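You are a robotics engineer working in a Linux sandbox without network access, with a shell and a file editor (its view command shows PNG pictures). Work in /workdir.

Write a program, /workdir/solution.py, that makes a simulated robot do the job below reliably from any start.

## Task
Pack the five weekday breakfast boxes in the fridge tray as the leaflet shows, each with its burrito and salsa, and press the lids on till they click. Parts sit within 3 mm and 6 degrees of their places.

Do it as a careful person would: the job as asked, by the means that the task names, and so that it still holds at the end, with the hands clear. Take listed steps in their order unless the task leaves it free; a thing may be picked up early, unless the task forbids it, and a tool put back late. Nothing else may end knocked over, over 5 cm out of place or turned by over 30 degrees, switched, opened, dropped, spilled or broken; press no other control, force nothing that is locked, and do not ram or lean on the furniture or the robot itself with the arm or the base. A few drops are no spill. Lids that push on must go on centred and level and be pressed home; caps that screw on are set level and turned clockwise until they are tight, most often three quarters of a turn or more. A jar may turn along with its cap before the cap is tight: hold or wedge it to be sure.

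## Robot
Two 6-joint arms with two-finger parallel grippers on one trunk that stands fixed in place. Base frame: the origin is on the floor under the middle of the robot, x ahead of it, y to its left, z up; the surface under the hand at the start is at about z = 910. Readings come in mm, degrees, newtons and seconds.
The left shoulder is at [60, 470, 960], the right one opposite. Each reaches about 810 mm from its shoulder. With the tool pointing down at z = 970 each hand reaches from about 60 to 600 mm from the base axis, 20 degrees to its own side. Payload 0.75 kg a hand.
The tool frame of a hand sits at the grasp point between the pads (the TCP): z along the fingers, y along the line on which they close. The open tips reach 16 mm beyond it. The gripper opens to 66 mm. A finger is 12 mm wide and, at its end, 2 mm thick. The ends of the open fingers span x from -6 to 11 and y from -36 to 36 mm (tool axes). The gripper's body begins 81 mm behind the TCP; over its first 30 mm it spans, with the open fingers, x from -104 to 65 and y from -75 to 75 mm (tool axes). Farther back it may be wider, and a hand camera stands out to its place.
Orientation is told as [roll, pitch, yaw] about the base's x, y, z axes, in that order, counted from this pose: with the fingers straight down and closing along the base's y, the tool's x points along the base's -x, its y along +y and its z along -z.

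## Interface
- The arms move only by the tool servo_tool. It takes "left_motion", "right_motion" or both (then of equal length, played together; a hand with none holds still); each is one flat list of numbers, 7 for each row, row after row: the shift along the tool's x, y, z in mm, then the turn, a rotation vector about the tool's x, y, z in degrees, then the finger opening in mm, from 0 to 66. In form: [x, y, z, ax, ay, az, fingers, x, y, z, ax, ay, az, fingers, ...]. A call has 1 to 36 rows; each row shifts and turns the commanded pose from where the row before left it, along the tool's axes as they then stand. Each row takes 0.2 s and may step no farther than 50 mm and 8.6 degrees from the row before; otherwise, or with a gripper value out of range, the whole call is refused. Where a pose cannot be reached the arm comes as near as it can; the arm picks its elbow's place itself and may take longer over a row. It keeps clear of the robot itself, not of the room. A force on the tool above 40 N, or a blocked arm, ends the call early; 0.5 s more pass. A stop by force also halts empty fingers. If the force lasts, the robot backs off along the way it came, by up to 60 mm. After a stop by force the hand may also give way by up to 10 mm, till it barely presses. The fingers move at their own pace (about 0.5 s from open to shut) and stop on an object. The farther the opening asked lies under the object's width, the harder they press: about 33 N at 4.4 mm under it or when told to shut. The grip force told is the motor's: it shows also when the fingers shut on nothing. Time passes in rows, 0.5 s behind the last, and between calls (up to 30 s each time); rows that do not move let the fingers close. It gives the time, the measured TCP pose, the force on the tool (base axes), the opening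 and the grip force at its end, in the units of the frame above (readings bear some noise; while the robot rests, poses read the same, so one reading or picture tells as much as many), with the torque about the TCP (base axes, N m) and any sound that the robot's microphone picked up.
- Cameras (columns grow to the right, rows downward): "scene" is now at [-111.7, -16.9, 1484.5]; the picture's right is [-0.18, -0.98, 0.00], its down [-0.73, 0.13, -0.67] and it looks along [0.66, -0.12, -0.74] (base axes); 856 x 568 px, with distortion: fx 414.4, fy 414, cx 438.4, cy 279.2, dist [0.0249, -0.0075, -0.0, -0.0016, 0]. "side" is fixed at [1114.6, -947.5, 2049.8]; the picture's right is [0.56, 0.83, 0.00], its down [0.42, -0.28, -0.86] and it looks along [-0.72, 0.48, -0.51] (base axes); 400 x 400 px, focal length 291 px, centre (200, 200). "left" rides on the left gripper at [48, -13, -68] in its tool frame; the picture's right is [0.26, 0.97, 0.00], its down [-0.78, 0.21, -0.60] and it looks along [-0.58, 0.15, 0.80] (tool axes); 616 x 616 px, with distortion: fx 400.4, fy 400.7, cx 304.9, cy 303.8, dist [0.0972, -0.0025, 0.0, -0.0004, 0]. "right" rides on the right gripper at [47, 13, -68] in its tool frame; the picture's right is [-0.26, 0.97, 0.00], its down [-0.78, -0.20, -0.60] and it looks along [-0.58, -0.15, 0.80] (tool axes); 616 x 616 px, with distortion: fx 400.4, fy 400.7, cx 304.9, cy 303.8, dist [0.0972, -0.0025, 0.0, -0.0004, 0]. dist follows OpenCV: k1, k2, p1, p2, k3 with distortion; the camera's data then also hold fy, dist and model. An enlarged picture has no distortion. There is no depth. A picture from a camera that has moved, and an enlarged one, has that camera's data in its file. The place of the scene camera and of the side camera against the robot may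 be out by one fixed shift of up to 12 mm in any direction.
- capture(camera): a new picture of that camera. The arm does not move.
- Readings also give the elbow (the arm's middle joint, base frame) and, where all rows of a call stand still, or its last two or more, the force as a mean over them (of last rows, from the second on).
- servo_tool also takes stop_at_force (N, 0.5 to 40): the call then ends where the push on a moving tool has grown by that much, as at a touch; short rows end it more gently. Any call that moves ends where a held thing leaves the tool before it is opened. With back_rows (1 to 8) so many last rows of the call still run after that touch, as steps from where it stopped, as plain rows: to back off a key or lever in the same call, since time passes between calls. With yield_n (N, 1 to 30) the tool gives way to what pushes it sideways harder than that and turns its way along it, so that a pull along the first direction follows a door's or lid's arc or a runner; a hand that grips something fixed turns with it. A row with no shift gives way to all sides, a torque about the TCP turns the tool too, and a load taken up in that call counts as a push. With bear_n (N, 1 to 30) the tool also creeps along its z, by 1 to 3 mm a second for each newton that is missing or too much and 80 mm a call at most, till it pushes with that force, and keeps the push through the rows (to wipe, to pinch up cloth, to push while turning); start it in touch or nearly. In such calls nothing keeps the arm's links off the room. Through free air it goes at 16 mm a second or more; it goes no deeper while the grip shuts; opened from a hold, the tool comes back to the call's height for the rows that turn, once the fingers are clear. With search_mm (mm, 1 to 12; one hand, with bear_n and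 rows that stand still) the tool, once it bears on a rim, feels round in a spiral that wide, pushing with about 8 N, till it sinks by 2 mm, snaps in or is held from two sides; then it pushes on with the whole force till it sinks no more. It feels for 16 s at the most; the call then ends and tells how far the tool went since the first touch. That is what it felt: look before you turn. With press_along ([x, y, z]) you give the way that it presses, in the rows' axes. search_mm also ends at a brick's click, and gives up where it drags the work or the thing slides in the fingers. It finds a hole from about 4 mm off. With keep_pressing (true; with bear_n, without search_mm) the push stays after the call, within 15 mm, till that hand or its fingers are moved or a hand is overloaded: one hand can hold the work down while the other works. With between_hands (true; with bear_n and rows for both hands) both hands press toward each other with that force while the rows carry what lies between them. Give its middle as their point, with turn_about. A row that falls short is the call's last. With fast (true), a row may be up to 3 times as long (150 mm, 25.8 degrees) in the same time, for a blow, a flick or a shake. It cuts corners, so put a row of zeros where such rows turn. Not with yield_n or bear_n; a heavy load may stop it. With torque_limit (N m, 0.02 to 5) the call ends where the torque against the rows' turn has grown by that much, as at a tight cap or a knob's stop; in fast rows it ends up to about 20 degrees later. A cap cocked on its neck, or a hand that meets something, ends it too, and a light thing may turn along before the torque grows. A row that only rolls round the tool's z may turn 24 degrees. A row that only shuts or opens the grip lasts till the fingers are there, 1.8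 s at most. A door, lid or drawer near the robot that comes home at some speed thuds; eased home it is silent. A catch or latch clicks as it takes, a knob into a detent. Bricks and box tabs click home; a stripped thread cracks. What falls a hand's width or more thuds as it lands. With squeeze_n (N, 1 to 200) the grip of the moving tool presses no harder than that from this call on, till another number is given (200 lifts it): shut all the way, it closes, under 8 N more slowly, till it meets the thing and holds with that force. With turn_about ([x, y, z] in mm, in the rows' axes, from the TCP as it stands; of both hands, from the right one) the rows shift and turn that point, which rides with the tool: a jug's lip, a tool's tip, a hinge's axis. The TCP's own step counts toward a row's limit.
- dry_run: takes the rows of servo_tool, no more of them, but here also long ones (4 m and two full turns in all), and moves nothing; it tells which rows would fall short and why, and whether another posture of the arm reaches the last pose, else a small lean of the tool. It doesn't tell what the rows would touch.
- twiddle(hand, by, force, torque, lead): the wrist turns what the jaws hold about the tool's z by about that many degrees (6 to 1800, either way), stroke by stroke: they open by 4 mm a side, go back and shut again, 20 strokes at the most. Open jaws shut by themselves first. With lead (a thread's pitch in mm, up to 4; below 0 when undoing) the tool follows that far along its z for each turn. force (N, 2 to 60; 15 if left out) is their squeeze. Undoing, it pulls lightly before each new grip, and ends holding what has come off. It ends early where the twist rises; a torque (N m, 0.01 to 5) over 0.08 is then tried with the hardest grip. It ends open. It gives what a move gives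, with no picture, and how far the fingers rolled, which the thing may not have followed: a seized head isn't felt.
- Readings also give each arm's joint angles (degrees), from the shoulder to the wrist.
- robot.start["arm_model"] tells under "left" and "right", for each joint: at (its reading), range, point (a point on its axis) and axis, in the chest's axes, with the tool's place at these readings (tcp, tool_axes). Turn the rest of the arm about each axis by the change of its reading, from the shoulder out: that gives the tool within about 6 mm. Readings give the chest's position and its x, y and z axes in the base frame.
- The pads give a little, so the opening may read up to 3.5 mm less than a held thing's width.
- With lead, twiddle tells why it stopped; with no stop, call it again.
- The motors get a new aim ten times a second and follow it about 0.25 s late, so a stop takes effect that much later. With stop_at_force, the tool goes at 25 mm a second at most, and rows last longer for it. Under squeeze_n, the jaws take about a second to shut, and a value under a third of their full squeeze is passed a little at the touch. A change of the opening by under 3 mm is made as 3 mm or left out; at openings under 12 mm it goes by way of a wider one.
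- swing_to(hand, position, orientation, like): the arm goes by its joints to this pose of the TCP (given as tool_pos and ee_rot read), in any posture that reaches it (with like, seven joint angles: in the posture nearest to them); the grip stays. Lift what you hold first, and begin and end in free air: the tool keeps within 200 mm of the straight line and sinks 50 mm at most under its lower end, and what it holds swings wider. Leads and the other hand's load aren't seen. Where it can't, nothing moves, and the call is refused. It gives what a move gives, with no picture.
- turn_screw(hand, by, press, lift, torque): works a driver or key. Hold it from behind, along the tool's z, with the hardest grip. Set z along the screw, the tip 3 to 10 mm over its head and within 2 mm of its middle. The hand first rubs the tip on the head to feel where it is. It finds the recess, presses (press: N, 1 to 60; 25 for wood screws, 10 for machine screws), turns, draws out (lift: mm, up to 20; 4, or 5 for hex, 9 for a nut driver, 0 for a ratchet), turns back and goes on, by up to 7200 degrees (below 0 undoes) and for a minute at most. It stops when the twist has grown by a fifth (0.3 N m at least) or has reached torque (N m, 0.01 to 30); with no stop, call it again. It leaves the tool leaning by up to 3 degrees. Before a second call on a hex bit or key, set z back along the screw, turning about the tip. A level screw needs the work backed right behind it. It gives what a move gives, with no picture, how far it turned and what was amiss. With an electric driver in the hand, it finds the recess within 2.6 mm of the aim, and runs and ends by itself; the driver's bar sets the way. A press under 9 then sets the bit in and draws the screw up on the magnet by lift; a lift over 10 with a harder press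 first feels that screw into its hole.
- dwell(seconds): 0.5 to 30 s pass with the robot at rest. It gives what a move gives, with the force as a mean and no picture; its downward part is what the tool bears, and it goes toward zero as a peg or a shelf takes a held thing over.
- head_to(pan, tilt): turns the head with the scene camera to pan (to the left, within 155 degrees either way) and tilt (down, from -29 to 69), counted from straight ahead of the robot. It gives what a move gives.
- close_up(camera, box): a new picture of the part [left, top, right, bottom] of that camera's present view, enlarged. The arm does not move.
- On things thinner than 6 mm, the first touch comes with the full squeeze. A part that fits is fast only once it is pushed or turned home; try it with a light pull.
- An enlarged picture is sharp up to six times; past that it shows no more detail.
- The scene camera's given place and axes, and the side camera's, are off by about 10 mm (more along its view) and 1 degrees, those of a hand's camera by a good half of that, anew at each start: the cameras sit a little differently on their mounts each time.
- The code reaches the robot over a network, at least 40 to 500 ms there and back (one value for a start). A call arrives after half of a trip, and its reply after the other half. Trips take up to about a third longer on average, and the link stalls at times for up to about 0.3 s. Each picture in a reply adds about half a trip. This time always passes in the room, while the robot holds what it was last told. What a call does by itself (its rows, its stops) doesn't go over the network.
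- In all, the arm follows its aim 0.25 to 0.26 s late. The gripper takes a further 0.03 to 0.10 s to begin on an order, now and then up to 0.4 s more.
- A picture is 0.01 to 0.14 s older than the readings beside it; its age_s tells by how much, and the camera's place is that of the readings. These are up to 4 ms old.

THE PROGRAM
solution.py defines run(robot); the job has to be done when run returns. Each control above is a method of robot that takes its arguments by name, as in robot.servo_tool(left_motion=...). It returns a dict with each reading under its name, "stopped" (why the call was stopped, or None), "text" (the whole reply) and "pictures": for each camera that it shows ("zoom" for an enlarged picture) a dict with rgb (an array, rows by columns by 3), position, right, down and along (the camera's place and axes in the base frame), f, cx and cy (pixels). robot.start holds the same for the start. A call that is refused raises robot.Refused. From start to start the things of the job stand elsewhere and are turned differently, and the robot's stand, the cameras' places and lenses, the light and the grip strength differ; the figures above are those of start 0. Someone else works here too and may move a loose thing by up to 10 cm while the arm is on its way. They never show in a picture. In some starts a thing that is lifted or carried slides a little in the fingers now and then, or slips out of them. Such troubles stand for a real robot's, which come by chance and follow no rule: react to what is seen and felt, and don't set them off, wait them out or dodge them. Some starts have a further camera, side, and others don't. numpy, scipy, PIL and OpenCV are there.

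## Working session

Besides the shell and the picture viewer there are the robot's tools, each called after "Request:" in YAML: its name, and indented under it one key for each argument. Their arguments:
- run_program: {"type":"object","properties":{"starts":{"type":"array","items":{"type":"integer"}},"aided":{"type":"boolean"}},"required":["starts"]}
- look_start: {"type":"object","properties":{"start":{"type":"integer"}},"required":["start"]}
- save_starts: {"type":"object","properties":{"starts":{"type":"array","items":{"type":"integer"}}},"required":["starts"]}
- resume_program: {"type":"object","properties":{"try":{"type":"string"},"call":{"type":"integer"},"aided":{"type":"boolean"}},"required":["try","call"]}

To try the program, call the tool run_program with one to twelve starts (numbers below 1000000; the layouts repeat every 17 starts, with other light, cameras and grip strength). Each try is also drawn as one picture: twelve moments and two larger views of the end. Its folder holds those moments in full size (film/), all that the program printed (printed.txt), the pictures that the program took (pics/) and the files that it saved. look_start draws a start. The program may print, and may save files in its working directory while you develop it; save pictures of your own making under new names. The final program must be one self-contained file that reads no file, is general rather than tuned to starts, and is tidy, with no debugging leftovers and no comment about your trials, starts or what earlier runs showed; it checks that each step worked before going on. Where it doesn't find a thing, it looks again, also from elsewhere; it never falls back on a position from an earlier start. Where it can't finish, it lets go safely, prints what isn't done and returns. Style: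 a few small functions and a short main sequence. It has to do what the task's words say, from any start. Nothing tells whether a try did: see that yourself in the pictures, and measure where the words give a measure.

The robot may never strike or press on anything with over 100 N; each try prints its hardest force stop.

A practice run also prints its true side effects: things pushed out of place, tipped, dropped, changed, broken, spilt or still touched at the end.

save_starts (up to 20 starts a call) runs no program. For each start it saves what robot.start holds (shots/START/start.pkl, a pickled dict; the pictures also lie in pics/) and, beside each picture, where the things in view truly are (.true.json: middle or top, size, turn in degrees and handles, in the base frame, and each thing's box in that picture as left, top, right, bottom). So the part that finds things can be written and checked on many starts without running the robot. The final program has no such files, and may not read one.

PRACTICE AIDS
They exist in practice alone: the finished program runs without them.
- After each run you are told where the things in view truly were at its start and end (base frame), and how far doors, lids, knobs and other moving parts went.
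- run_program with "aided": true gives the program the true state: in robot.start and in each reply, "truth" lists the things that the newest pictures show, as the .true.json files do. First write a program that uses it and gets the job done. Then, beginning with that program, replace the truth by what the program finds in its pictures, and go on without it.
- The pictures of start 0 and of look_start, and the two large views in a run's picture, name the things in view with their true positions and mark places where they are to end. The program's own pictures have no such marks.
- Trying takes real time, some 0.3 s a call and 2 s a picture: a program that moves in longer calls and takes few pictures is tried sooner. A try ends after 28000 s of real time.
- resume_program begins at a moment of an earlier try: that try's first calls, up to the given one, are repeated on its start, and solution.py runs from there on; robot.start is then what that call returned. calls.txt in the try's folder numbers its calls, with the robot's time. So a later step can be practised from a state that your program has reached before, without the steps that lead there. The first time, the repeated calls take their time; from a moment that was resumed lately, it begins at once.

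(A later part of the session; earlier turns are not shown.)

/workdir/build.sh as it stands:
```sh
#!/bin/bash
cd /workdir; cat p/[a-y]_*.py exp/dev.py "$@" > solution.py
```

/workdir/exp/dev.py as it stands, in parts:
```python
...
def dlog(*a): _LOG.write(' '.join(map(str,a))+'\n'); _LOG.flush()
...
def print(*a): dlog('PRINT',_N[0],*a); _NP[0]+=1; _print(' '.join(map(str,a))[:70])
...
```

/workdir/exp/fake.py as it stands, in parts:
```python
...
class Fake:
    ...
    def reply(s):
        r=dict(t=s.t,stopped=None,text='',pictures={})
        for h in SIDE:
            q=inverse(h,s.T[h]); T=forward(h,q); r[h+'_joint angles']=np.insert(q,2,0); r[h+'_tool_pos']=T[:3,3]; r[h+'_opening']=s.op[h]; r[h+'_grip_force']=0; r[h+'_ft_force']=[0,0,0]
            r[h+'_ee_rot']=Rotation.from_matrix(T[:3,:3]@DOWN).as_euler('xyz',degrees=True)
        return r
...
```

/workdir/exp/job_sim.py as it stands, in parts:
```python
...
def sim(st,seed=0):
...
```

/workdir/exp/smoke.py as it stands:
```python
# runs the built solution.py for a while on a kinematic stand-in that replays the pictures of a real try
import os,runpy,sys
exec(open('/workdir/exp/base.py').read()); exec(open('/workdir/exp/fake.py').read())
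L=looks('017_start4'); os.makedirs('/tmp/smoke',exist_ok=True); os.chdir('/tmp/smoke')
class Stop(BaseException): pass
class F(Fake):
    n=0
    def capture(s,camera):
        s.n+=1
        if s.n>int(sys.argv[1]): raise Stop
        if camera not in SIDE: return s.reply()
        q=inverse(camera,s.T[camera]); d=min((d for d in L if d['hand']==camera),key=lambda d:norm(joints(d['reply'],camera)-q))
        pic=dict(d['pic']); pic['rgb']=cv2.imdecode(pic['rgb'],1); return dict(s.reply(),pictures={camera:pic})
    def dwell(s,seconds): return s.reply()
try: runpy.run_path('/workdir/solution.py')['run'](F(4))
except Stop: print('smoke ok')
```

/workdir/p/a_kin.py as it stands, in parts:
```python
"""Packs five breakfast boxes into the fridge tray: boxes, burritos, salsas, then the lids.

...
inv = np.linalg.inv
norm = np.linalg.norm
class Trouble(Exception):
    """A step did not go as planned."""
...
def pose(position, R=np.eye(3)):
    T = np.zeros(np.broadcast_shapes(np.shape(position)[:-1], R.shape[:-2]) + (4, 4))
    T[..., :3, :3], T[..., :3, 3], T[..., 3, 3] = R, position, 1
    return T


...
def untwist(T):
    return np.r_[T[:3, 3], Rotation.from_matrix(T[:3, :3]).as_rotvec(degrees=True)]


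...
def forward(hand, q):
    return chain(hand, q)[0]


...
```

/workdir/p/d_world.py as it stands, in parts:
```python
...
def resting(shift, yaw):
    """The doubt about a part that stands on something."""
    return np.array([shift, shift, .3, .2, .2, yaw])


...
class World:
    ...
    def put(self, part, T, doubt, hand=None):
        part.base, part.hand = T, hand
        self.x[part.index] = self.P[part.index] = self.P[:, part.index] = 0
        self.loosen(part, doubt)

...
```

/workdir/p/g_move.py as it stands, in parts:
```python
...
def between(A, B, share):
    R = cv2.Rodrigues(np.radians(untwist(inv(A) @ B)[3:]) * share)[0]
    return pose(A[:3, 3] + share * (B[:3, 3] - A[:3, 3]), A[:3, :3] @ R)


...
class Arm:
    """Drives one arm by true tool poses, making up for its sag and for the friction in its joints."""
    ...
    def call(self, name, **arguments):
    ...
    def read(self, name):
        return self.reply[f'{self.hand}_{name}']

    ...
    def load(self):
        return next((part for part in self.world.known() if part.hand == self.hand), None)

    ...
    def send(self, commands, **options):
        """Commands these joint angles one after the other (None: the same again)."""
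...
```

```bash
cd /workdir && cat > exp/drops.py <<'EOF'
import glob,re,sys
for f in sorted(glob.glob(f'runs/{sys.argv[1]}_*/log.txt')):
    L=open(f).read().split('\n')
    for i,l in enumerate(L):
        if l.startswith('   !') and 'left the tool' in l:
            ks=[k for k in range(i) if L[k].startswith(('PICK','PLACE'))]
            if not ks: continue
            j=max(ks); pk=max(k for k in range(i) if L[k].startswith('PICK'))
            nxt=[]
            for m in L[i:i+40]:
                nxt+=re.findall(r'\+(\w+ \w+\([-\d,]+\))',m)
                if m.startswith('SEEK'): nxt.append('seek')
                if 'thud' in m: nxt.append('thud')
                if m.startswith('PICK'): break
            print(f[5:-8],L[pk][5:60],'|',L[j][:5],re.search(r'\[.*\]',L[j]).group(0) if 'PLACE' in L[j] else '','| row',re.search(r'row (\d+)',l).group(1),nxt)
EOF
python3 exp/drops.py '03[2-4]'
```

```text
032_start22 320 green burrito (335,-150,910,-3) R3/28 | PICK   | row 11 ['green burrito(339,-107,910,-3)']
032_start34 341 red burrito (362,159,910,173) L3/35 | PICK   | row 8 ['red burrito(362,158,910,173)']
032_start38 306 green burrito (338,-159,910,-1) R3/28 | PLACE [ 578.6 -167.2  918.6] | row 8 ['green burrito(495,-259,948,115)']
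032_start46 66 blue box (505,-11,925,90) R-15/35 | PICK   | row 8 ['blue box(501,-32,926,83)']
032_start46 268 red burrito (339,94,910,1) L3/20 | PICK   | row 8 ['red burrito(340,94,910,1)']
032_start46 329 green burrito (341,155,910,-2) L3/35 | PICK   | row 8 ['green burrito(341,155,910,-2)']
032_start46 385 red cup (392,-125,910,11) R0/35 | PICK   | row 7 ['red cup(402,-129,910,-0)']
032_start47 543 red cup (307,-123,910,4) L0/35 | PICK   | row 8 ['red cup(306,-113,910,-0)']
032_start50 273 green burrito (362,-141,910,-1) R3/28 | PICK   | row 9 ['green burrito(363,-140,910,-1)']
032_start50 430 red cup (388,-223,910,4) R0/28 | PICK   | row 11 ['red cup(381,-225,910,-0)']
033_start56 44 blue box (513,307,910,-89) L30/28 | PLACE [501.8  22.5 924.8] | row 14 ['seek', 'blue box(507,253,910,-83)']
033_start56 306 green burrito (334,-151,910,-4) R3/28 | PICK   | row 8 ['green burrito(336,-150,910,-5)']
033_start61 452 red cup (316,-233,910,-3) R0/35 | PLACE [493.9  13.  918.5] | row 6 ['red cup(306,-245,910,-0)']
034_start69 96 green box (346,386,910,78) Lp-81/41 | PICK   | row 11 ['seek', 'green box(348,385,910,76)']
034_start69 305 yellow box (698,303,910,4) L-60/35 | PICK   | row 8 ['yellow box(694,299,910,4)']
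034_start69 586 clear lid (652,-305,910,88) R-30/46 | PLACE [350.   0. 910.] | row 17 ['clear lid(359,2,910,112)']
034_start72 69 blue box (506,7,925,90) R-45/41 | PLACE [ 551.9 -251.2  916.3] | row 18 ['blue box(379,-52,952,112)', 'seek', 'red burrito(359,-30,910,122)']
034_start72 544 red burrito (348,-10,910,2) R3/28 | PICK   | row 7 ['red burrito(348,-5,910,2)']
034_start74 319 green burrito (360,97,910,-0) L3/20 | PLACE [440. 360. 910.] | row 16 ['green burrito(389,371,910,53)']
034_start74 406 red cup (318,-210,910,-2) R0/35 | PLACE [501.5   4.6 918.3] | row 12 ['red cup(399,-64,910,-0)']
034_start80 112 yellow box (766,350,910,-157) Lp56/51 | PLACE [520. 440. 910.] | row 32 ['yellow box(527,441,910,94)']
034_start80 279 green burrito (341,154,910,-2) L3/35 | PLACE [579.5 118.4 918.7] | row 5 ['green burrito(340,162,910,-2)']
034_start82 102 green box (326,373,910,-91) L0/46 | PLACE [514.9   8.8 925.2] | row 5 ['green box(512,10,925,88)']
034_start83 172 orange box (520,439,910,-60) L-60/35 | PLACE [560.8   9.6 915.5] | row 5 ['orange box(521,457,910,-60)']
```

```bash
cd /workdir && cat > exp/force_drop.py <<'EOF'

# practice only: lets go of the load at a random point of a carry
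MAXTROUBLE=30; MAXT=4200
_rng=[None]; _dropnow=[False]; PDROP={'box':.22,'burrito':.25,'cup':.4,'lid':.25}
_place3=place
def place(arm,part,grasp,target,tool):
    if _rng[0] is None: _rng[0]=np.random.default_rng(int(abs(arm.robot.start['right_tool_pos'][1])*10+arm.robot.start['left_tool_pos'][0]*100))
    _dropnow[0]=_rng[0].random()<PDROP[part.kind]
    return _place3(arm,part,grasp,target,tool)
_send3=Arm.send
def _dsend3(self,c,**k):
    if _dropnow[0] and self.load() and len(c)>8:
        _dropnow[0]=False; n=int(_rng[0].integers(3,len(c)-3)); part=self.load()
        if self.sent is None: return _send3(self,c,**k)
        rows=[]
        for i,q in enumerate(c[:n+3]):
            T=forward(self.hand,q); step=untwist(inv(self.sent)@T)
            count=int(max(norm(step[:3])/48,norm(step[3:])/8.3))+1
            way=[self.sent]+[between(self.sent,T,j/count) for j in range(1,count+1)]
            rows+=[[*untwist(inv(A)@B),self.opening if i<n else min(self.read('opening')+(9 if self.read('opening')>10 else 14),66)] for A,B in zip(way,way[1:])]
            self.sent=T
        for chunk in ([rows] if len(rows)<=36 else [rows[:-20][:36],rows[:-20][36:],rows[-20:]]):
            if len(chunk): self.call('servo_tool',**{self.hand+'_motion':np.ravel(chunk).tolist()})
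        dlog('   ! FORCED row',n,'of',len(c),'left the tool',part,(self.pose()@self.world.pose(part))[:3,3])
        self.send([None]*2); self.sent=None
        dlog('   fell',[(t['name'],t['centre'],t['yaw'],t['tilt']) for t in self.robot.capture(camera='scene').get('truth') or [] if part.kind in t['name'] and norm(np.subtract(t['centre'][:2],self.pose()[:2,3]))<130 and (t['tilt'] not in (0,90) or part.kind!='burrito' and t['tilt'])])
        raise Trouble('forced drop')
    return _send3(self,c,**k)
Arm.send=_dsend3
EOF
./build.sh exp/force_drop.py && python3 exp/smoke.py 30 && timeout 500 python3 exp/job_sim.py 0 0 1 5 | cut -c1-400
```

```text
smoke ok
0 box:L-15/35 box:R-45/41 box:L30/35 box:R-45/35 box:Lp81/41 box:R-30/35 box:L-60/35 box:L-15/35 bur:R3/10 bur:R3/28 bur:R3/41 bur:L3/55 bur:L3/41 cup:R0/51 cup:R0/41 cup:R0/35 cup:R0/35 cup:R0/28 lid:R-30/28 lid:L-30/35 lid:R-60/41 lid:R-30/35 lid:R-30/28 DRAG(773,-348,136) lid:R-30/28 T=1122 clear 3 cpu 34
1 box:L-30/41 box:R-60/35 box:Lp-81/41 box:Lp-56/41 box:Lp-31/41 box:L0/28 bur:R3/35 bur:R-7/46 bur:L3/55 bur:L3/35 bur:L3/28 cup:L0/35 cup:R0/51 cup:R0/41 cup:R0/35 cup:R0/35 lid:R-30/28 lid:L-30/28 lid:R-45/46 lid:L-30/35 lid:R-60/51 lid:R-30/35 DRAG(725,-530,-97) lid:R-30/28 T=1096 clear 4 cpu 21
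5 box:L30/28 box:R-45/41 box:L45/35 box:R-30/35 box:Lp81/46 box:Lp-81/41 box:L-45/35 box:L0/35 bur:R3/28 bur:R3/35 bur:R3/46 bur:L-7/55 bur:L3/35 cup:R0/55 cup:R0/41 cup:R0/35 cup:R0/35 cup:R0/28 lid:R-30/28 lid:L-30/35 lid:R-45/51 lid:R-30/35 lid:R-30/28 DRAG(714,-443,-98) lid:R-30/28 T=1097 clear 4 cpu 18
```

```bash
cd /workdir && python3 - <<'EOF' 2>&1 | tail -12 | cut -c1-260
import sys
sys.argv=['x','0']
src=open('exp/job_sim.py').read()
exec(src)
def dlog(*a): sys.stdout.write(' '.join(map(str,a))+'\n')
Fake.capture=lambda s,camera: dict(truth=[dict(name='breakfast box',centre=[1,2,3],yaw=0,tilt=0)])
Fake.dwell=lambda s,seconds: s.reply()
exec(open('exp/force_drop.py').read())
def recover(arms):
    for a in arms.values():
        p=a.load()
        if p: a.world.put(p,a.origin@a.world.pose(p),resting(1,1))
out,T,w=sim(3); print(' '.join(out))
EOF
```

```text
   ! FORCED row 11 of 18 left the tool red burrito [580.7  -73.03 974.21]
   fell []
   ! FORCED row 12 of 19 left the tool green burrito [580.54  10.99 974.11]
   fell []
   ! FORCED row 7 of 19 left the tool red burrito [ 519.64   97.89 1006.25]
   fell []
   ! FORCED row 35 of 54 left the tool clear lid [ 539.73  -64.27 1045.33]
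   fell []
   ! FORCED row 56 of 65 left the tool clear lid [ 553.93 -247.27 1019.55]
   fell []
box:L0/41 box:R-30/41 box:L15/41 box:R-45/35 box:Lp-81/46 box:Lp-31/35 box:L-60/35 box:L-15/35 bur:R3/20 bur:R3/28 bur:R3/41 [Trying again: forced drop] bur:R3/46 bur:L-7/55 [Trying again: forced drop] bur:L3/55 bur:L3/41 [Trying again: forced drop] bur:L3/35 
```

Request:
run_program:
  starts: [102,103,105,106,107,108,110,111,114,115,117,118]
  aided: true

```text
start 102: the program ran to its end; ended at 3218 s after 1414 calls; force stops 0; side effects: week box3 is still touched; picture: runs/037_start102/film.png
truly, at the start (base frame, mm): fridge tray middle [546.0, -74.0, 918.0], turned -90.0 degrees; breakfast box middle [434.0, 292.0, 926.0], turned -178.0 degrees; red-taped burrito middle [359.0, 158.0, 931.0], turned -98.0 degrees; salsa cup middle [329.0, -268.0, 930.0], turned 153.0 degrees; breakfast box middle [620.0, 261.0, 926.0], turned 177.0 degrees; green-taped burrito middle [371.0, -130.0, 931.0], turned -91.0 degrees; salsa cup middle [367.0, -193.0, 930.0], turned -77.0 degrees; breakfast box middle [734.0, 276.0, 926.0], turned 9.0 degrees; red-taped burrito middle [352.0, 0.0, 931.0], turned -92.0 degrees; salsa cup middle [402.0, -269.0, 930.0], turned -170.0 degrees; breakfast box middle [337.0, 303.0, 926.0], turned 171.0 degrees; green-taped burrito middle [362.0, 74.0, 931.0], turned -95.0 degrees; salsa cup middle [286.0, -386.0, 930.0], turned 150.0 degrees; breakfast box middle [520.0, 285.0, 926.0], turned 179.0 degrees; red-taped burrito middle [364.0, -71.0, 931.0], turned -89.0 degrees; salsa cup middle [403.0, -345.0, 930.0], turned 102.0 degrees
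truly, at the end (base frame, mm): fridge tray middle [548.0, -74.0, 918.0], turned -90.0 degrees; breakfast box middle [455.0, 297.0, 926.0], turned -174.0 degrees; red-taped burrito middle [359.0, 158.0, 931.0], turned -98.0 degrees; salsa cup middle [329.0, -268.0, 930.0], turned 153.0 degrees; breakfast box middle [622.0, 268.0, 926.0], turned 177.0 degrees; green-taped burrito middle [371.0, -130.0, 931.0], turned -91.0 degrees; salsa cup middle [367.0, -193.0, 930.0], turned -77.0 degrees; breakfast box middle [739.0, 279.0, 926.0], turned 23.0 degrees; red-taped burrito middle [394.0, -5.0, 931.0], turned -90.0 degrees; salsa cup middle [402.0, -269.0, 930.0], turned -170.0 degrees; breakfast box middle [196.0, -3.0, 886.0], turned -90.0 degrees; green-taped burrito middle [362.0, 74.0, 931.0], turned -95.0 degrees; salsa cup middle [286.0, -386.0, 930.0], turned 150.0 degrees; breakfast box middle [555.0, -245.0, 932.0], turned -90.0 degrees; red-taped burrito middle [364.0, -72.0, 931.0], turned -89.0 degrees; salsa cup middle [403.0, -345.0, 930.0], turned 102.0 degrees
Trying again: forced drop
Trying again: forced drop
Trying again: the green box does not get over its place
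Trying again: the green box does not get over its place
Trying again: forced drop
Trying again: the green box does not get over its place
Trying again: the green box does not get over its place
Trying again: stopped in row 32 (left hand): the held thing left the t
Trying again: the green box does not get over its place
Trying again: the green box does not go down
Trying again: the green box does not go down
Trying again: the green box does not get over its place
Trying again: the green box does not go down
Trying again: the green box does not get over its place
Trying again: the green box does not go down
Trying again: forced drop
Trying again: the green box does not get over its place
Trying again: the green box is not where it was put
Trying again: the left arm has no clear way
Trying again: the left arm has no clear way
Trying again: the left arm has no clear way
Trying again: the left arm has no clear way
Trying again: the left arm has no clear way
Trying again: the left arm has no clear way
Trying again: the left arm has no clear way
Trying again: the left arm has no clear way
Trying again: the left arm has no clear way
Trying again: the left arm has no clear way
Trying again: the left arm has no clear way
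Trying again: the left arm has no clear way
Trying again: forced drop
DEV CAP
Not done: MON box, TUE box, WED box, THU box, MON burrito, TUE burrito

start 103: the program ran to its end; ended at 2707 s after 1151 calls; force stops 0; side effects: none; picture: runs/037_start103/film.png
truly, at the start (base frame, mm): fridge tray middle [546.0, 26.0, 918.0], turned -90.0 degrees; breakfast box middle [448.0, 406.0, 926.0], turned -179.0 degrees; red-taped burrito middle [355.0, 247.0, 931.0], turned -87.0 degrees; salsa cup middle [342.0, -119.0, 930.0], turned -96.0 degrees; breakfast box middle [705.0, 445.0, 926.0], turned 14.0 degrees; green-taped burrito middle [368.0, -56.0, 931.0], turned -90.0 degrees; salsa cup middle [403.0, -131.0, 930.0], turned -95.0 degrees; breakfast box middle [774.0, 304.0, 926.0], turned -88.0 degrees; red-taped burrito middle [353.0, 113.0, 931.0], turned -86.0 degrees; salsa cup middle [391.0, -229.0, 930.0], turned -98.0 degrees; breakfast box middle [350.0, 386.0, 926.0], turned -13.0 degrees; green-taped burrito middle [370.0, 180.0, 931.0], turned -85.0 degrees; salsa cup middle [324.0, -219.0, 930.0], turned -65.0 degrees; breakfast box middle [586.0, 380.0, 926.0], turned -19.0 degrees; red-taped burrito middle [342.0, 30.0, 931.0], turned -86.0 degrees; salsa cup middle [461.0, -228.0, 930.0], turned -165.0 degrees
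truly, at the end (base frame, mm): fridge tray middle [547.0, 27.0, 918.0], turned -90.0 degrees; breakfast box middle [557.0, 198.0, 932.0], turned -90.0 degrees; red-taped burrito middle [584.0, 194.0, 941.0], turned -90.0 degrees; salsa cup middle [342.0, -119.0, 930.0], turned -96.0 degrees; breakfast box middle [555.0, 112.0, 932.0], turned -90.0 degrees; green-taped burrito middle [581.0, -60.0, 941.0], turned -90.0 degrees; salsa cup middle [498.0, 113.0, 940.0], turned -80.0 degrees; breakfast box middle [556.0, 27.0, 932.0], turned -91.0 degrees; red-taped burrito middle [581.0, 27.0, 941.0], turned -91.0 degrees; salsa cup middle [495.0, -15.0, 961.0], turned -47.0 degrees; breakfast box middle [556.0, -60.0, 932.0], turned -90.0 degrees; green-taped burrito middle [580.0, 113.0, 941.0], turned -90.0 degrees; salsa cup middle [324.0, -219.0, 930.0], turned -65.0 degrees; breakfast box middle [555.0, -145.0, 932.0], turned -90.0 degrees; red-taped burrito middle [581.0, -146.0, 941.0], turned -90.0 degrees; salsa cup middle [461.0, -228.0, 930.0], turned -165.0 degrees
Trying again: the red box has moved
Trying again: forced drop
Trying again: forced drop
Trying again: the green cup has moved
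Trying again: the green cup has moved
Trying again: the green cup has moved
Trying again: the green cup has moved
Trying again: the green cup has moved
Trying again: the green cup has moved
Trying again: the green cup has moved
Trying again: the green cup has moved
Trying again: the green cup has moved
Trying again: the green cup has moved
Trying again: the green cup has moved
Trying again: the green cup has moved
Trying again: the green cup has moved
Trying again: the green cup has moved
Trying again: the green cup has moved
Trying again: the green cup has moved
Trying again: the green cup has moved
Trying again: the green cup has moved
Trying again: the green cup has moved
Trying again: the green cup has moved
Trying again: the green cup has moved
Trying again: the green cup has moved
Trying again: the green cup has moved
Trying again: the green cup has moved
Trying again: the green cup has moved
Trying again: the green cup has moved
Trying again: the green cup has moved
Trying again: the green cup has moved
DEV CAP
Not done: MON burrito, MON cup, WED cup, THU cup, FRI cup, MON lid, TU

start 105: the program ran to its end; ended at 2723 s after 1339 calls; force stops 0; side effects: none; picture: runs/037_start105/film.png
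truly, at the start (base frame, mm): fridge tray middle [546.0, -74.0, 918.0], turned -90.0 degrees; breakfast box middle [430.0, 291.0, 926.0], turned 178.0 degrees; red-taped burrito middle [354.0, 147.0, 931.0], turned -78.0 degrees; salsa cup middle [328.0, -203.0, 930.0], turned -169.0 degrees; breakfast box middle [632.0, 294.0, 926.0], turned 176.0 degrees; green-taped burrito middle [366.0, -133.0, 931.0], turned -83.0 degrees; salsa cup middle [400.0, -199.0, 930.0], turned -85.0 degrees; breakfast box middle [767.0, 273.0, 926.0], turned -55.0 degrees; red-taped burrito middle [367.0, -1.0, 931.0], turned -82.0 degrees; salsa cup middle [335.0, -290.0, 930.0], turned -112.0 degrees; breakfast box middle [341.0, 380.0, 926.0], turned 173.0 degrees; green-taped burrito middle [350.0, 72.0, 931.0], turned -88.0 degrees; salsa cup middle [308.0, -366.0, 930.0], turned 26.0 degrees; breakfast box middle [534.0, 302.0, 926.0], turned 169.0 degrees; red-taped burrito middle [362.0, -68.0, 931.0], turned -88.0 degrees; salsa cup middle [432.0, -341.0, 930.0], turned -94.0 degrees
truly, at the end (base frame, mm): fridge tray middle [547.0, -74.0, 918.0], turned -90.0 degrees; breakfast box middle [555.0, 99.0, 932.0], turned -90.0 degrees; red-taped burrito middle [581.0, 98.0, 941.0], turned -90.0 degrees; salsa cup middle [499.0, 13.0, 940.0], turned -133.0 degrees; breakfast box middle [555.0, 13.0, 932.0], turned -90.0 degrees; green-taped burrito middle [581.0, -160.0, 941.0], turned -90.0 degrees; salsa cup middle [498.0, 98.0, 940.0], turned -42.0 degrees; breakfast box middle [556.0, -74.0, 932.0], turned -89.0 degrees; red-taped burrito middle [582.0, -74.0, 941.0], turned -90.0 degrees; salsa cup middle [499.0, -75.0, 940.0], turned -21.0 degrees; breakfast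 box middle [555.0, -160.0, 932.0], turned -90.0 degrees; green-taped burrito middle [581.0, 13.0, 941.0], turned -90.0 degrees; salsa cup middle [355.0, -196.0, 930.0], turned 151.0 degrees; breakfast box middle [555.0, -246.0, 932.0], turned -90.0 degrees; red-taped burrito middle [580.0, -246.0, 941.0], turned -90.0 degrees; salsa cup middle [498.0, -246.0, 940.0], turned -132.0 degrees
Trying again: forced drop
Trying again: forced drop
Trying again: forced drop
Trying again: the fingers did not get down at the yellow box
Trying again: forced drop
Trying again: the red burrito has moved
Trying again: forced drop
Trying again: forced drop
Trying again: forced drop
Trying again: forced drop
Trying again: forced drop
Trying again: the fingers did not get down at the red burrito
Trying again: the fingers did not get down at the red burrito
Trying again: the fingers did not get down at the red burrito
Trying again: the fingers did not get down at the red burrito
Trying again: the fingers did not get down at the red burrito
Trying again: the fingers did not get down at the red burrito
Trying again: the fingers did not get down at the red burrito
Trying again: the fingers did not get down at the red burrito
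Trying again: the fingers did not get down at the red burrito
Trying again: the fingers did not get down at the red burrito
Trying again: the fingers did not get down at the red burrito
Trying again: the fingers did not get down at the red burrito
Trying again: the fingers did not get down at the red burrito
Trying again: forced drop
Not done: THU cup, THU lid

start 106: the program ran to its end; ended at 3038 s after 1319 calls; force stops 0; side effects: week box3 on the floor; picture: runs/037_start106/film.png
truly, at the start (base frame, mm): fridge tray middle [546.0, -74.0, 918.0], turned -90.0 degrees; breakfast box middle [423.0, 277.0, 926.0], turned 176.0 degrees; red-taped burrito middle [352.0, 153.0, 931.0], turned -88.0 degrees; salsa cup middle [321.0, -211.0, 930.0], turned -90.0 degrees; breakfast box middle [641.0, 298.0, 926.0], turned 176.0 degrees; green-taped burrito middle [339.0, -153.0, 931.0], turned -90.0 degrees; salsa cup middle [402.0, -214.0, 930.0], turned -90.0 degrees; breakfast box middle [783.0, 203.0, 926.0], turned 82.0 degrees; red-taped burrito middle [349.0, -6.0, 931.0], turned -87.0 degrees; salsa cup middle [401.0, -279.0, 930.0], turned -157.0 degrees; breakfast box middle [329.0, 309.0, 926.0], turned 174.0 degrees; green-taped burrito middle [349.0, 64.0, 931.0], turned -98.0 degrees; salsa cup middle [323.0, -319.0, 930.0], turned -121.0 degrees; breakfast box middle [524.0, 285.0, 926.0], turned -5.0 degrees; red-taped burrito middle [372.0, -75.0, 931.0], turned -90.0 degrees; salsa cup middle [403.0, -354.0, 930.0], turned -78.0 degrees
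truly, at the end (base frame, mm): fridge tray middle [546.0, -74.0, 918.0], turned -90.0 degrees; breakfast box middle [553.0, 97.0, 932.0], turned -90.0 degrees; red-taped burrito middle [563.0, 96.0, 953.0], turned -89.0 degrees; salsa cup middle [321.0, -211.0, 930.0], turned -90.0 degrees; breakfast box middle [555.0, 13.0, 932.0], turned -90.0 degrees; green-taped burrito middle [339.0, -153.0, 931.0], turned -90.0 degrees; salsa cup middle [498.0, 12.0, 940.0], turned -151.0 degrees; breakfast box middle [556.0, -74.0, 932.0], turned -89.0 degrees; red-taped burrito middle [652.0, 98.0, 963.0], turned -91.0 degrees; salsa cup middle [498.0, -75.0, 940.0], turned -131.0 degrees; green-taped burrito middle [581.0, 12.0, 941.0], turned -90.0 degrees; salsa cup middle [323.0, -319.0, 930.0], turned -121.0 degrees; breakfast box middle [555.0, -246.0, 932.0], turned -91.0 degrees; red-taped burrito middle [581.0, -74.0, 941.0], turned -90.0 degrees; salsa cup middle [403.0, -354.0, 930.0], turned -78.0 degrees; box lid middle [330.0, -501.0, 924.0], turned 6.0 degrees
Trying again: forced drop
Trying again: the blue box has moved
Trying again: forced drop
Trying again: forced drop
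Trying again: the red burrito does not get over its place
Trying again: the red burrito does not go down
Trying again: stopped in row 4 (left hand): the held thing left the to
Trying again: forced drop
Trying again: forced drop
Not done: THU box, MON burrito, THU burrito, FRI burrito, MON cup, THU

start 107: the program ran to its end; ended at 2876 s after 1248 calls; force stops 0; side effects: week box3 is still touched; picture: runs/037_start107/film.png
truly, at the start (base frame, mm): fridge tray middle [544.0, -58.0, 918.0], turned -90.0 degrees; breakfast box middle [437.0, 292.0, 926.0], turned -180.0 degrees; red-taped burrito middle [364.0, 160.0, 931.0], turned -92.0 degrees; salsa cup middle [303.0, -263.0, 930.0], turned -173.0 degrees; breakfast box middle [606.0, 291.0, 926.0], turned 179.0 degrees; green-taped burrito middle [338.0, -146.0, 931.0], turned -93.0 degrees; salsa cup middle [402.0, -214.0, 930.0], turned -90.0 degrees; breakfast box middle [773.0, 273.0, 926.0], turned 134.0 degrees; red-taped burrito middle [367.0, 6.0, 931.0], turned -87.0 degrees; salsa cup middle [381.0, -281.0, 930.0], turned -83.0 degrees; breakfast box middle [346.0, 304.0, 926.0], turned -171.0 degrees; green-taped burrito middle [360.0, 91.0, 931.0], turned -93.0 degrees; salsa cup middle [331.0, -359.0, 930.0], turned -146.0 degrees; breakfast box middle [513.0, 313.0, 926.0], turned -179.0 degrees; red-taped burrito middle [352.0, -68.0, 931.0], turned -72.0 degrees; salsa cup middle [451.0, -342.0, 930.0], turned -127.0 degrees
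truly, at the end (base frame, mm): fridge tray middle [544.0, -58.0, 918.0], turned -90.0 degrees; breakfast box middle [552.0, 114.0, 932.0], turned -90.0 degrees; red-taped burrito middle [578.0, 114.0, 941.0], turned -90.0 degrees; salsa cup middle [497.0, 30.0, 940.0], turned -111.0 degrees; breakfast box middle [554.0, 30.0, 932.0], turned -90.0 degrees; green-taped burrito middle [338.0, -146.0, 931.0], turned -93.0 degrees; salsa cup middle [495.0, 113.0, 940.0], turned 6.0 degrees; breakfast box middle [552.0, -58.0, 932.0], turned -90.0 degrees; red-taped burrito middle [577.0, -58.0, 941.0], turned -90.0 degrees; salsa cup middle [495.0, -58.0, 940.0], turned -32.0 degrees; breakfast box middle [170.0, -166.0, 849.0], turned -138.0 degrees; green-taped burrito middle [580.0, 29.0, 941.0], turned -90.0 degrees; salsa cup middle [331.0, -359.0, 930.0], turned -146.0 degrees; breakfast box middle [553.0, -230.0, 932.0], turned -90.0 degrees; red-taped burrito middle [578.0, -229.0, 941.0], turned -90.0 degrees; salsa cup middle [497.0, -230.0, 940.0], turned -119.0 degrees
Trying again: the blue box has moved
Trying again: forced drop
Trying again: forced drop
Trying again: forced drop
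Trying again: forced drop
Trying again: forced drop
Trying again: forced drop
Trying again: forced drop
Trying again: forced drop
Trying again: forced drop
Trying again: a lid did not click
Not done: THU box, THU burrito, THU cup, THU lid

start 108: the program ran to its end; ended at 3631 s after 1548 calls; force stops 0; side effects: none; picture: runs/037_start108/film.png
truly, at the start (base frame, mm): fridge tray middle [546.0, -88.0, 918.0], turned -91.0 degrees; breakfast box middle [429.0, 313.0, 926.0], turned -179.0 degrees; red-taped burrito middle [338.0, 153.0, 931.0], turned -92.0 degrees; salsa cup middle [314.0, -215.0, 930.0], turned 179.0 degrees; breakfast box middle [725.0, 406.0, 926.0], turned 7.0 degrees; green-taped burrito middle [368.0, -144.0, 931.0], turned -89.0 degrees; salsa cup middle [376.0, -212.0, 930.0], turned -87.0 degrees; breakfast box middle [757.0, 251.0, 926.0], turned 79.0 degrees; red-taped burrito middle [342.0, 12.0, 931.0], turned -100.0 degrees; salsa cup middle [367.0, -278.0, 930.0], turned -90.0 degrees; breakfast box middle [345.0, 308.0, 926.0], turned -176.0 degrees; green-taped burrito middle [358.0, 92.0, 931.0], turned -90.0 degrees; salsa cup middle [322.0, -351.0, 930.0], turned -94.0 degrees; breakfast box middle [571.0, 293.0, 926.0], turned 149.0 degrees; red-taped burrito middle [366.0, -81.0, 931.0], turned -86.0 degrees; salsa cup middle [443.0, -348.0, 930.0], turned -93.0 degrees
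truly, at the end (base frame, mm): fridge tray middle [546.0, -88.0, 918.0], turned -91.0 degrees; breakfast box middle [556.0, 83.0, 932.0], turned -90.0 degrees; red-taped burrito middle [338.0, 153.0, 931.0], turned -92.0 degrees; salsa cup middle [498.0, -1.0, 940.0], turned -159.0 degrees; breakfast box middle [555.0, -1.0, 932.0], turned -91.0 degrees; green-taped burrito middle [580.0, -176.0, 941.0], turned -91.0 degrees; salsa cup middle [499.0, 84.0, 940.0], turned -52.0 degrees; breakfast box middle [595.0, -66.0, 941.0], turned 92.0 degrees; red-taped burrito middle [582.0, 84.0, 941.0], turned -90.0 degrees; salsa cup middle [497.0, -175.0, 940.0], turned -14.0 degrees; breakfast box middle [553.0, -174.0, 932.0], turned -92.0 degrees; green-taped burrito middle [581.0, -2.0, 941.0], turned -90.0 degrees; salsa cup middle [322.0, -351.0, 930.0], turned -94.0 degrees; breakfast box middle [554.0, -261.0, 932.0], turned -91.0 degrees; red-taped burrito middle [579.0, -261.0, 941.0], turned 9.0 degrees; salsa cup middle [370.0, -199.0, 930.0], turned -177.0 degrees
Trying again: forced drop
Trying again: the orange box has moved
Trying again: the orange box does not get over its place
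Trying again: the orange box does not get over its place
Trying again: the orange box does not get over its place
Trying again: the orange box does not get over its place
Trying again: the orange box does not get over its place
Trying again: the orange box does not get over its place
Trying again: the orange box does not get over its place
Trying again: the orange box does not get over its place
Trying again: the orange box does not get over its place
Trying again: forced drop
Trying again: forced drop
Trying again: forced drop
Trying again: forced drop
Trying again: forced drop
Trying again: forced drop
Trying again: forced drop
Trying again: forced drop
Trying again: the clear lid does not go down
Trying again: forced drop
Not done: WED box, WED burrito, WED cup, FRI cup, WED lid, FRI lid

start 110: the program ran to its end; ended at 3338 s after 1592 calls; force stops 0; side effects: none; picture: runs/037_start110/film.png
truly, at the start (base frame, mm): fridge tray middle [551.0, 37.0, 918.0], turned -90.0 degrees; breakfast box middle [435.0, 405.0, 926.0], turned -178.0 degrees; red-taped burrito middle [374.0, 252.0, 931.0], turned -85.0 degrees; salsa cup middle [303.0, -113.0, 930.0], turned 179.0 degrees; breakfast box middle [622.0, 407.0, 926.0], turned 6.0 degrees; green-taped burrito middle [378.0, -32.0, 931.0], turned -94.0 degrees; salsa cup middle [385.0, -101.0, 930.0], turned -95.0 degrees; breakfast box middle [790.0, 382.0, 926.0], turned 29.0 degrees; red-taped burrito middle [356.0, 99.0, 931.0], turned -95.0 degrees; salsa cup middle [399.0, -172.0, 930.0], turned -106.0 degrees; breakfast box middle [345.0, 404.0, 926.0], turned 178.0 degrees; green-taped burrito middle [358.0, 174.0, 931.0], turned -75.0 degrees; salsa cup middle [313.0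, -206.0, 930.0], turned -99.0 degrees; breakfast box middle [536.0, 424.0, 926.0], turned 179.0 degrees; red-taped burrito middle [362.0, 32.0, 931.0], turned -88.0 degrees; salsa cup middle [442.0, -243.0, 930.0], turned -65.0 degrees
truly, at the end (base frame, mm): fridge tray middle [551.0, 37.0, 918.0], turned -90.0 degrees; breakfast box middle [558.0, 207.0, 932.0], turned -90.0 degrees; red-taped burrito middle [586.0, 37.0, 941.0], turned -88.0 degrees; salsa cup middle [303.0, -113.0, 930.0], turned 179.0 degrees; breakfast box middle [559.0, 125.0, 932.0], turned -90.0 degrees; green-taped burrito middle [585.0, -49.0, 941.0], turned -90.0 degrees; salsa cup middle [512.0, 80.0, 961.0], turned -93.0 degrees; breakfast box middle [559.0, 36.0, 932.0], turned -89.0 degrees; red-taped burrito middle [584.0, 209.0, 941.0], turned 27.0 degrees; salsa cup middle [399.0, -172.0, 930.0], turned -106.0 degrees; breakfast box middle [560.0, -50.0, 932.0], turned -90.0 degrees; green-taped burrito middle [585.0, 125.0, 941.0], turned -89.0 degrees; salsa cup middle [313.0, -206.0, 930.0], turned -99.0 degrees; breakfast box middle [560.0, -136.0, 932.0], turned -89.0 degrees; red-taped burrito middle [587.0, -137.0, 941.0], turned -89.0 degrees; salsa cup middle [442.0, -243.0, 930.0], turned -65.0 degrees
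Trying again: forced drop
Trying again: forced drop
Trying again: the left arm has no clear way
Trying again: forced drop
Trying again: forced drop
Trying again: forced drop
Trying again: forced drop
Trying again: the red cup has moved
Trying again: the red cup has moved
Trying again: the red cup has moved
Trying again: the red cup has moved
Trying again: the red cup has moved
Trying again: the red cup has moved
Trying again: the red cup has moved
Trying again: the red cup has moved
Trying again: the red cup has moved
Trying again: the red cup has moved
Trying again: the red cup has moved
Trying again: the red cup has moved
Trying again: the red cup has moved
Trying again: the red cup has moved
Trying again: the red cup has moved
Trying again: the red cup has moved
Trying again: the red cup has moved
Trying again: the red cup has moved
Trying again: the red cup has moved
Trying again: the red cup has moved
Trying again: the red cup has moved
Trying again: the fingers missed the red cup
Trying again: the fingers missed the red cup
Trying again: the red cup has moved
DEV CAP
Not done: MON cup, TUE cup, WED cup, THU cup, FRI cup, MON lid, TUE li

start 111: the program ran to its end; ended at 4242 s after 1698 calls; force stops 0; side effects: none; picture: runs/037_start111/film.png
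truly, at the start (base frame, mm): fridge tray middle [558.0, -86.0, 918.0], turned -90.0 degrees; breakfast box middle [438.0, 277.0, 926.0], turned -178.0 degrees; red-taped burrito middle [352.0, 141.0, 931.0], turned -94.0 degrees; salsa cup middle [291.0, -217.0, 930.0], turned -54.0 degrees; breakfast box middle [599.0, 282.0, 926.0], turned -177.0 degrees; green-taped burrito middle [340.0, -136.0, 931.0], turned -95.0 degrees; salsa cup middle [365.0, -202.0, 930.0], turned -90.0 degrees; breakfast box middle [728.0, 295.0, 926.0], turned 140.0 degrees; red-taped burrito middle [365.0, -2.0, 931.0], turned -85.0 degrees; salsa cup middle [313.0, -285.0, 930.0], turned -92.0 degrees; breakfast box middle [336.0, 303.0, 926.0], turned 175.0 degrees; green-taped burrito middle [376.0, 75.0, 931.0], turned -89.0 degrees; salsa cup middle [306.0, -349.0, 930.0], turned 166.0 degrees; breakfast box middle [518.0, 291.0, 926.0], turned -178.0 degrees; red-taped burrito middle [375.0, -66.0, 931.0], turned -92.0 degrees; salsa cup middle [397.0, -351.0, 930.0], turned 173.0 degrees
truly, at the end (base frame, mm): fridge tray middle [558.0, -86.0, 918.0], turned -90.0 degrees; breakfast box middle [566.0, 87.0, 932.0], turned -90.0 degrees; red-taped burrito middle [593.0, -258.0, 941.0], turned 90.0 degrees; salsa cup middle [509.0, -1.0, 940.0], turned -6.0 degrees; breakfast box middle [566.0, 0.0, 932.0], turned -90.0 degrees; green-taped burrito middle [591.0, -169.0, 941.0], turned -90.0 degrees; salsa cup middle [510.0, 87.0, 940.0], turned -66.0 degrees; breakfast box middle [567.0, -86.0, 932.0], turned -90.0 degrees; red-taped burrito middle [592.0, 86.0, 941.0], turned -89.0 degrees; salsa cup middle [510.0, -86.0, 940.0], turned -2.0 degrees; breakfast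 box middle [567.0, -173.0, 932.0], turned -90.0 degrees; green-taped burrito middle [592.0, -1.0, 941.0], turned 90.0 degrees; salsa cup middle [511.0, -170.0, 940.0], turned -107.0 degrees; breakfast box middle [568.0, -257.0, 932.0], turned -90.0 degrees; red-taped burrito middle [593.0, -85.0, 941.0], turned -89.0 degrees; salsa cup middle [508.0, -255.0, 940.0], turned 141.0 degrees
Trying again: forced drop
Trying again: forced drop
Trying again: forced drop
Trying again: forced drop
Trying again: forced drop
Trying again: forced drop
Trying again: forced drop
Trying again: forced drop
Trying again: forced drop
Trying again: the clear lid does not get over its place
Trying again: the clear lid does not get over its place
Trying again: the fingers did not get down at the red burrito
Trying again: forced drop
Trying again: stopped in row 4 (right hand): the held thing left the t
Trying again: stopped in row 4 (right hand): the held thing left the t
Trying again: stopped in row 4 (right hand): the held thing left the t
Trying again: stopped in row 4 (right hand): the held thing left the t
Trying again: stopped in row 4 (right hand): the held thing left the t
Trying again: stopped in row 4 (right hand): the held thing left the t
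DEV CAP
Not done: THU burrito, FRI burrito, THU lid, FRI lid

start 114: the program ran to its end; ended at 4037 s after 1781 calls; force stops 0; side effects: week lid0 on the floor; picture: runs/037_start114/film.png
truly, at the start (base frame, mm): fridge tray middle [546.0, 40.0, 918.0], turned -89.0 degrees; breakfast box middle [428.0, 398.0, 926.0], turned -177.0 degrees; red-taped burrito middle [364.0, 265.0, 931.0], turned -82.0 degrees; salsa cup middle [332.0, -114.0, 930.0], turned -90.0 degrees; breakfast box middle [604.0, 435.0, 926.0], turned -177.0 degrees; green-taped burrito middle [355.0, -48.0, 931.0], turned -93.0 degrees; salsa cup middle [395.0, -119.0, 930.0], turned -89.0 degrees; breakfast box middle [761.0, 362.0, 926.0], turned 114.0 degrees; red-taped burrito middle [339.0, 98.0, 931.0], turned -88.0 degrees; salsa cup middle [328.0, -179.0, 930.0], turned -170.0 degrees; breakfast box middle [348.0, 405.0, 926.0], turned 179.0 degrees; green-taped burrito middle [340.0, 159.0, 931.0], turned -91.0 degrees; salsa cup middle [319.0, -251.0, 930.0], turned -80.0 degrees; breakfast box middle [518.0, 384.0, 926.0], turned -178.0 degrees; red-taped burrito middle [371.0, 32.0, 931.0], turned -89.0 degrees; salsa cup middle [447.0, -240.0, 930.0], turned -110.0 degrees
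truly, at the end (base frame, mm): fridge tray middle [546.0, 40.0, 918.0], turned -89.0 degrees; breakfast box middle [551.0, 213.0, 932.0], turned -89.0 degrees; red-taped burrito middle [577.0, 214.0, 941.0], turned -88.0 degrees; salsa cup middle [498.0, 125.0, 940.0], turned -66.0 degrees; breakfast box middle [554.0, 126.0, 932.0], turned -89.0 degrees; green-taped burrito middle [583.0, -44.0, 941.0], turned -89.0 degrees; salsa cup middle [494.0, 212.0, 940.0], turned -14.0 degrees; breakfast box middle [556.0, 41.0, 932.0], turned -89.0 degrees; red-taped burrito middle [580.0, 40.0, 941.0], turned -89.0 degrees; salsa cup middle [498.0, -43.0, 940.0], turned -113.0 degrees; breakfast box middle [557.0, -44.0, 932.0], turned -89.0 degrees; green-taped burrito middle [580.0, 126.0, 941.0], turned -89.0 degrees; salsa cup middle [285.0, -363.0, 929.0], turned -36.0 degrees; breakfast box middle [558.0, -131.0, 932.0], turned -89.0 degrees; red-taped burrito middle [583.0, -131.0, 941.0], turned -90.0 degrees; salsa cup middle [500.0, -130.0, 940.0], turned 149.0 degrees
Trying again: forced drop
Trying again: the blue box has moved
Trying again: the orange box has moved
Trying again: forced drop
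Trying again: forced drop
Trying again: forced drop
Trying again: forced drop
Trying again: the clear lid does not go down
Trying again: forced drop
Trying again: the clear lid has moved
Trying again: the clear lid has moved
Trying again: the fingers missed the clear lid
Trying again: the clear lid does not get over its place
Trying again: the clear lid has moved
Trying again: the clear lid does not go down
Trying again: the clear lid has moved
Trying again: the clear lid has moved
Trying again: the fingers missed the clear lid
Trying again: the fingers missed the clear lid
Trying again: the fingers missed the clear lid
Trying again: no hand reaches the clear lid
Trying again: no hand reaches the clear lid
Trying again: no hand reaches the clear lid
Trying again: forced drop
Not done: WED cup, WED lid, THU lid, FRI lid

start 115: the program ran to its end; ended at 4249 s after 1965 calls; force stops 0; side effects: none; picture: runs/037_start115/film.png
truly, at the start (base frame, mm): fridge tray middle [546.0, 58.0, 918.0], turned -89.0 degrees; breakfast box middle [425.0, 392.0, 926.0], turned 178.0 degrees; red-taped burrito middle [364.0, 255.0, 931.0], turned -80.0 degrees; salsa cup middle [304.0, -126.0, 930.0], turned 62.0 degrees; breakfast box middle [655.0, 391.0, 926.0], turned 166.0 degrees; green-taped burrito middle [359.0, -50.0, 931.0], turned -89.0 degrees; salsa cup middle [400.0, -111.0, 930.0], turned -86.0 degrees; breakfast box middle [795.0, 429.0, 926.0], turned 13.0 degrees; red-taped burrito middle [346.0, 97.0, 931.0], turned -92.0 degrees; salsa cup middle [367.0, -178.0, 930.0], turned -90.0 degrees; breakfast box middle [335.0, 415.0, 926.0], turned -173.0 degrees; green-taped burrito middle [345.0, 166.0, 931.0], turned -92.0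 degrees; salsa cup middle [324.0, -244.0, 930.0], turned 69.0 degrees; breakfast box middle [560.0, 414.0, 926.0], turned -179.0 degrees; red-taped burrito middle [340.0, 34.0, 931.0], turned -87.0 degrees; salsa cup middle [435.0, -234.0, 930.0], turned 45.0 degrees
truly, at the end (base frame, mm): fridge tray middle [546.0, 58.0, 918.0], turned -89.0 degrees; breakfast box middle [553.0, 231.0, 932.0], turned -90.0 degrees; red-taped burrito middle [579.0, 230.0, 941.0], turned -88.0 degrees; salsa cup middle [306.0, 53.0, 929.0], turned -155.0 degrees; breakfast box middle [553.0, 143.0, 932.0], turned -88.0 degrees; green-taped burrito middle [582.0, -28.0, 941.0], turned -88.0 degrees; salsa cup middle [500.0, 231.0, 939.0], turned 5.0 degrees; breakfast box middle [555.0, 59.0, 932.0], turned -89.0 degrees; red-taped burrito middle [580.0, 60.0, 941.0], turned -89.0 degrees; salsa cup middle [498.0, 57.0, 940.0], turned -23.0 degrees; breakfast box middle [556.0, -29.0, 932.0], turned -89.0 degrees; green-taped burrito middle [578.0, 144.0, 941.0], turned -89.0 degrees; salsa cup middle [500.0, -30.0, 940.0], turned 112.0 degrees; breakfast box middle [556.0, -113.0, 932.0], turned -89.0 degrees; red-taped burrito middle [581.0, -114.0, 941.0], turned -89.0 degrees; salsa cup middle [487.0, 186.0, 960.0], turned 41.0 degrees
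Trying again: forced drop
Trying again: forced drop
Trying again: forced drop
Trying again: the red cup has slipped
Trying again: the red cup has slipped
Trying again: forced drop
Trying again: the red cup has moved
Trying again: the red cup has moved
Trying again: the red cup has moved
Trying again: the red cup has moved
Trying again: the red cup has moved
Trying again: the red cup has moved
Trying again: the red cup has moved
Trying again: the red cup has moved
Trying again: the red cup has moved
Trying again: the red cup has moved
Trying again: the red cup has moved
Trying again: the red cup has moved
Trying again: the red cup has moved
Trying again: the red cup has moved
Trying again: the red cup has moved
Trying again: the red cup has moved
Trying again: the red cup has moved
Trying again: the red cup has moved
Trying again: the red cup has moved
Trying again: the red cup has moved
Trying again: the red cup is not where it was put
Trying again: forced drop
Trying again: the clear lid does not go down
Trying again: the clear lid does not go down
DEV CAP
Not done: MON cup, TUE cup, FRI cup, MON lid, TUE lid, WED lid, THU li

start 117: the program ran to its end; ended at 2780 s after 1268 calls; force stops 0; side effects: week box3 is still touched; picture: runs/037_start117/film.png
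truly, at the start (base frame, mm): fridge tray middle [556.0, -82.0, 918.0], turned -90.0 degrees; breakfast box middle [427.0, 293.0, 926.0], turned 174.0 degrees; red-taped burrito middle [364.0, 152.0, 931.0], turned -85.0 degrees; salsa cup middle [316.0, -209.0, 930.0], turned -99.0 degrees; breakfast box middle [675.0, 255.0, 926.0], turned 161.0 degrees; green-taped burrito middle [368.0, -145.0, 931.0], turned -87.0 degrees; salsa cup middle [409.0, -214.0, 930.0], turned -101.0 degrees; breakfast box middle [812.0, 255.0, 926.0], turned -167.0 degrees; red-taped burrito middle [376.0, 3.0, 931.0], turned -82.0 degrees; salsa cup middle [407.0, -277.0, 930.0], turned -2.0 degrees; breakfast box middle [333.0, 303.0, 926.0], turned -176.0 degrees; green-taped burrito middle [380.0, 85.0, 931.0], turned -93.0 degrees; salsa cup middle [328.0, -326.0, 930.0], turned 57.0 degrees; breakfast box middle [531.0, 279.0, 926.0], turned -179.0 degrees; red-taped burrito middle [374.0, -71.0, 931.0], turned -84.0 degrees; salsa cup middle [414.0, -336.0, 930.0], turned -91.0 degrees
truly, at the end (base frame, mm): fridge tray middle [556.0, -82.0, 918.0], turned -90.0 degrees; breakfast box middle [566.0, 92.0, 932.0], turned -90.0 degrees; red-taped burrito middle [593.0, 95.0, 941.0], turned -90.0 degrees; salsa cup middle [509.0, -255.0, 940.0], turned -150.0 degrees; breakfast box middle [564.0, 3.0, 932.0], turned -90.0 degrees; green-taped burrito middle [590.0, 3.0, 941.0], turned 91.0 degrees; salsa cup middle [507.0, 3.0, 940.0], turned -77.0 degrees; breakfast box middle [566.0, -81.0, 932.0], turned -90.0 degrees; red-taped burrito middle [591.0, -80.0, 941.0], turned -90.0 degrees; salsa cup middle [508.0, -82.0, 940.0], turned 66.0 degrees; breakfast box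 middle [123.0, 170.0, 849.0], turned -130.0 degrees; green-taped burrito middle [476.0, 337.0, 931.0], turned -119.0 degrees; salsa cup middle [328.0, -326.0, 930.0], turned 57.0 degrees; breakfast box middle [567.0, -255.0, 932.0], turned -90.0 degrees; red-taped burrito middle [592.0, -254.0, 941.0], turned -90.0 degrees; salsa cup middle [489.0, 249.0, 930.0], turned -141.0 degrees
Trying again: forced drop
Trying again: forced drop
Trying again: forced drop
Trying again: forced drop
Trying again: forced drop
Trying again: forced drop
Trying again: forced drop
Trying again: stopped in row 15 (left hand): the held thing left the t
Trying again: the red cup has moved
Trying again: stopped in row 6 (right hand): the held thing left the t
Trying again: forced drop
Trying again: forced drop
Trying again: forced drop
Trying again: forced drop
Not done: THU box, MON burrito, THU burrito, MON cup, THU cup, MON lid

start 118: the program ran to its end; ended at 2207 s after 862 calls; force stops 0; side effects: none; picture: runs/037_start118/film.png
truly, at the start (base frame, mm): fridge tray middle [546.0, -74.0, 918.0], turned -90.0 degrees; breakfast box middle [416.0, 307.0, 926.0], turned -179.0 degrees; red-taped burrito middle [367.0, 157.0, 931.0], turned -81.0 degrees; salsa cup middle [310.0, -211.0, 930.0], turned 25.0 degrees; breakfast box middle [608.0, 312.0, 926.0], turned 177.0 degrees; green-taped burrito middle [362.0, -141.0, 931.0], turned -91.0 degrees; salsa cup middle [387.0, -223.0, 930.0], turned -109.0 degrees; breakfast box middle [743.0, 245.0, 926.0], turned -121.0 degrees; red-taped burrito middle [345.0, 2.0, 931.0], turned -80.0 degrees; salsa cup middle [462.0, -335.0, 930.0], turned -169.0 degrees; breakfast box middle [320.0, 402.0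, 926.0], turned 165.0 degrees; green-taped burrito middle [348.0, 85.0, 931.0], turned -90.0 degrees; salsa cup middle [304.0, -283.0, 930.0], turned -105.0 degrees; breakfast box middle [523.0, 322.0, 926.0], turned 176.0 degrees; red-taped burrito middle [372.0, -78.0, 931.0], turned -85.0 degrees; salsa cup middle [377.0, -337.0, 930.0], turned 24.0 degrees
truly, at the end (base frame, mm): fridge tray middle [546.0, -74.0, 918.0], turned -90.0 degrees; breakfast box middle [555.0, 97.0, 932.0], turned -90.0 degrees; red-taped burrito middle [581.0, 98.0, 941.0], turned 90.0 degrees; salsa cup middle [498.0, 12.0, 940.0], turned 85.0 degrees; breakfast box middle [555.0, 12.0, 932.0], turned -90.0 degrees; green-taped burrito middle [581.0, -159.0, 941.0], turned -90.0 degrees; salsa cup middle [499.0, 98.0, 940.0], turned -69.0 degrees; breakfast box middle [556.0, -73.0, 932.0], turned -90.0 degrees; red-taped burrito middle [581.0, -74.0, 941.0], turned -90.0 degrees; salsa cup middle [500.0, -73.0, 940.0], turned -126.0 degrees; breakfast box middle [555.0, -159.0, 932.0], turned -90.0 degrees; green-taped burrito middle [581.0, 12.0, 941.0], turned 90.0 degrees; salsa cup middle [498.0, -160.0, 940.0], turned -105.0 degrees; breakfast box middle [555.0, -246.0, 932.0], turned -90.0 degrees; red-taped burrito middle [580.0, -246.0, 941.0], turned -90.0 degrees; salsa cup middle [499.0, -244.0, 940.0], turned -10.0 degrees
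Trying again: forced drop
Trying again: forced drop
Trying again: forced drop
Trying again: forced drop
Trying again: forced drop
Trying again: forced drop
Trying again: forced drop
Trying again: forced drop
All five boxes are packed and their lids have clicked.
```

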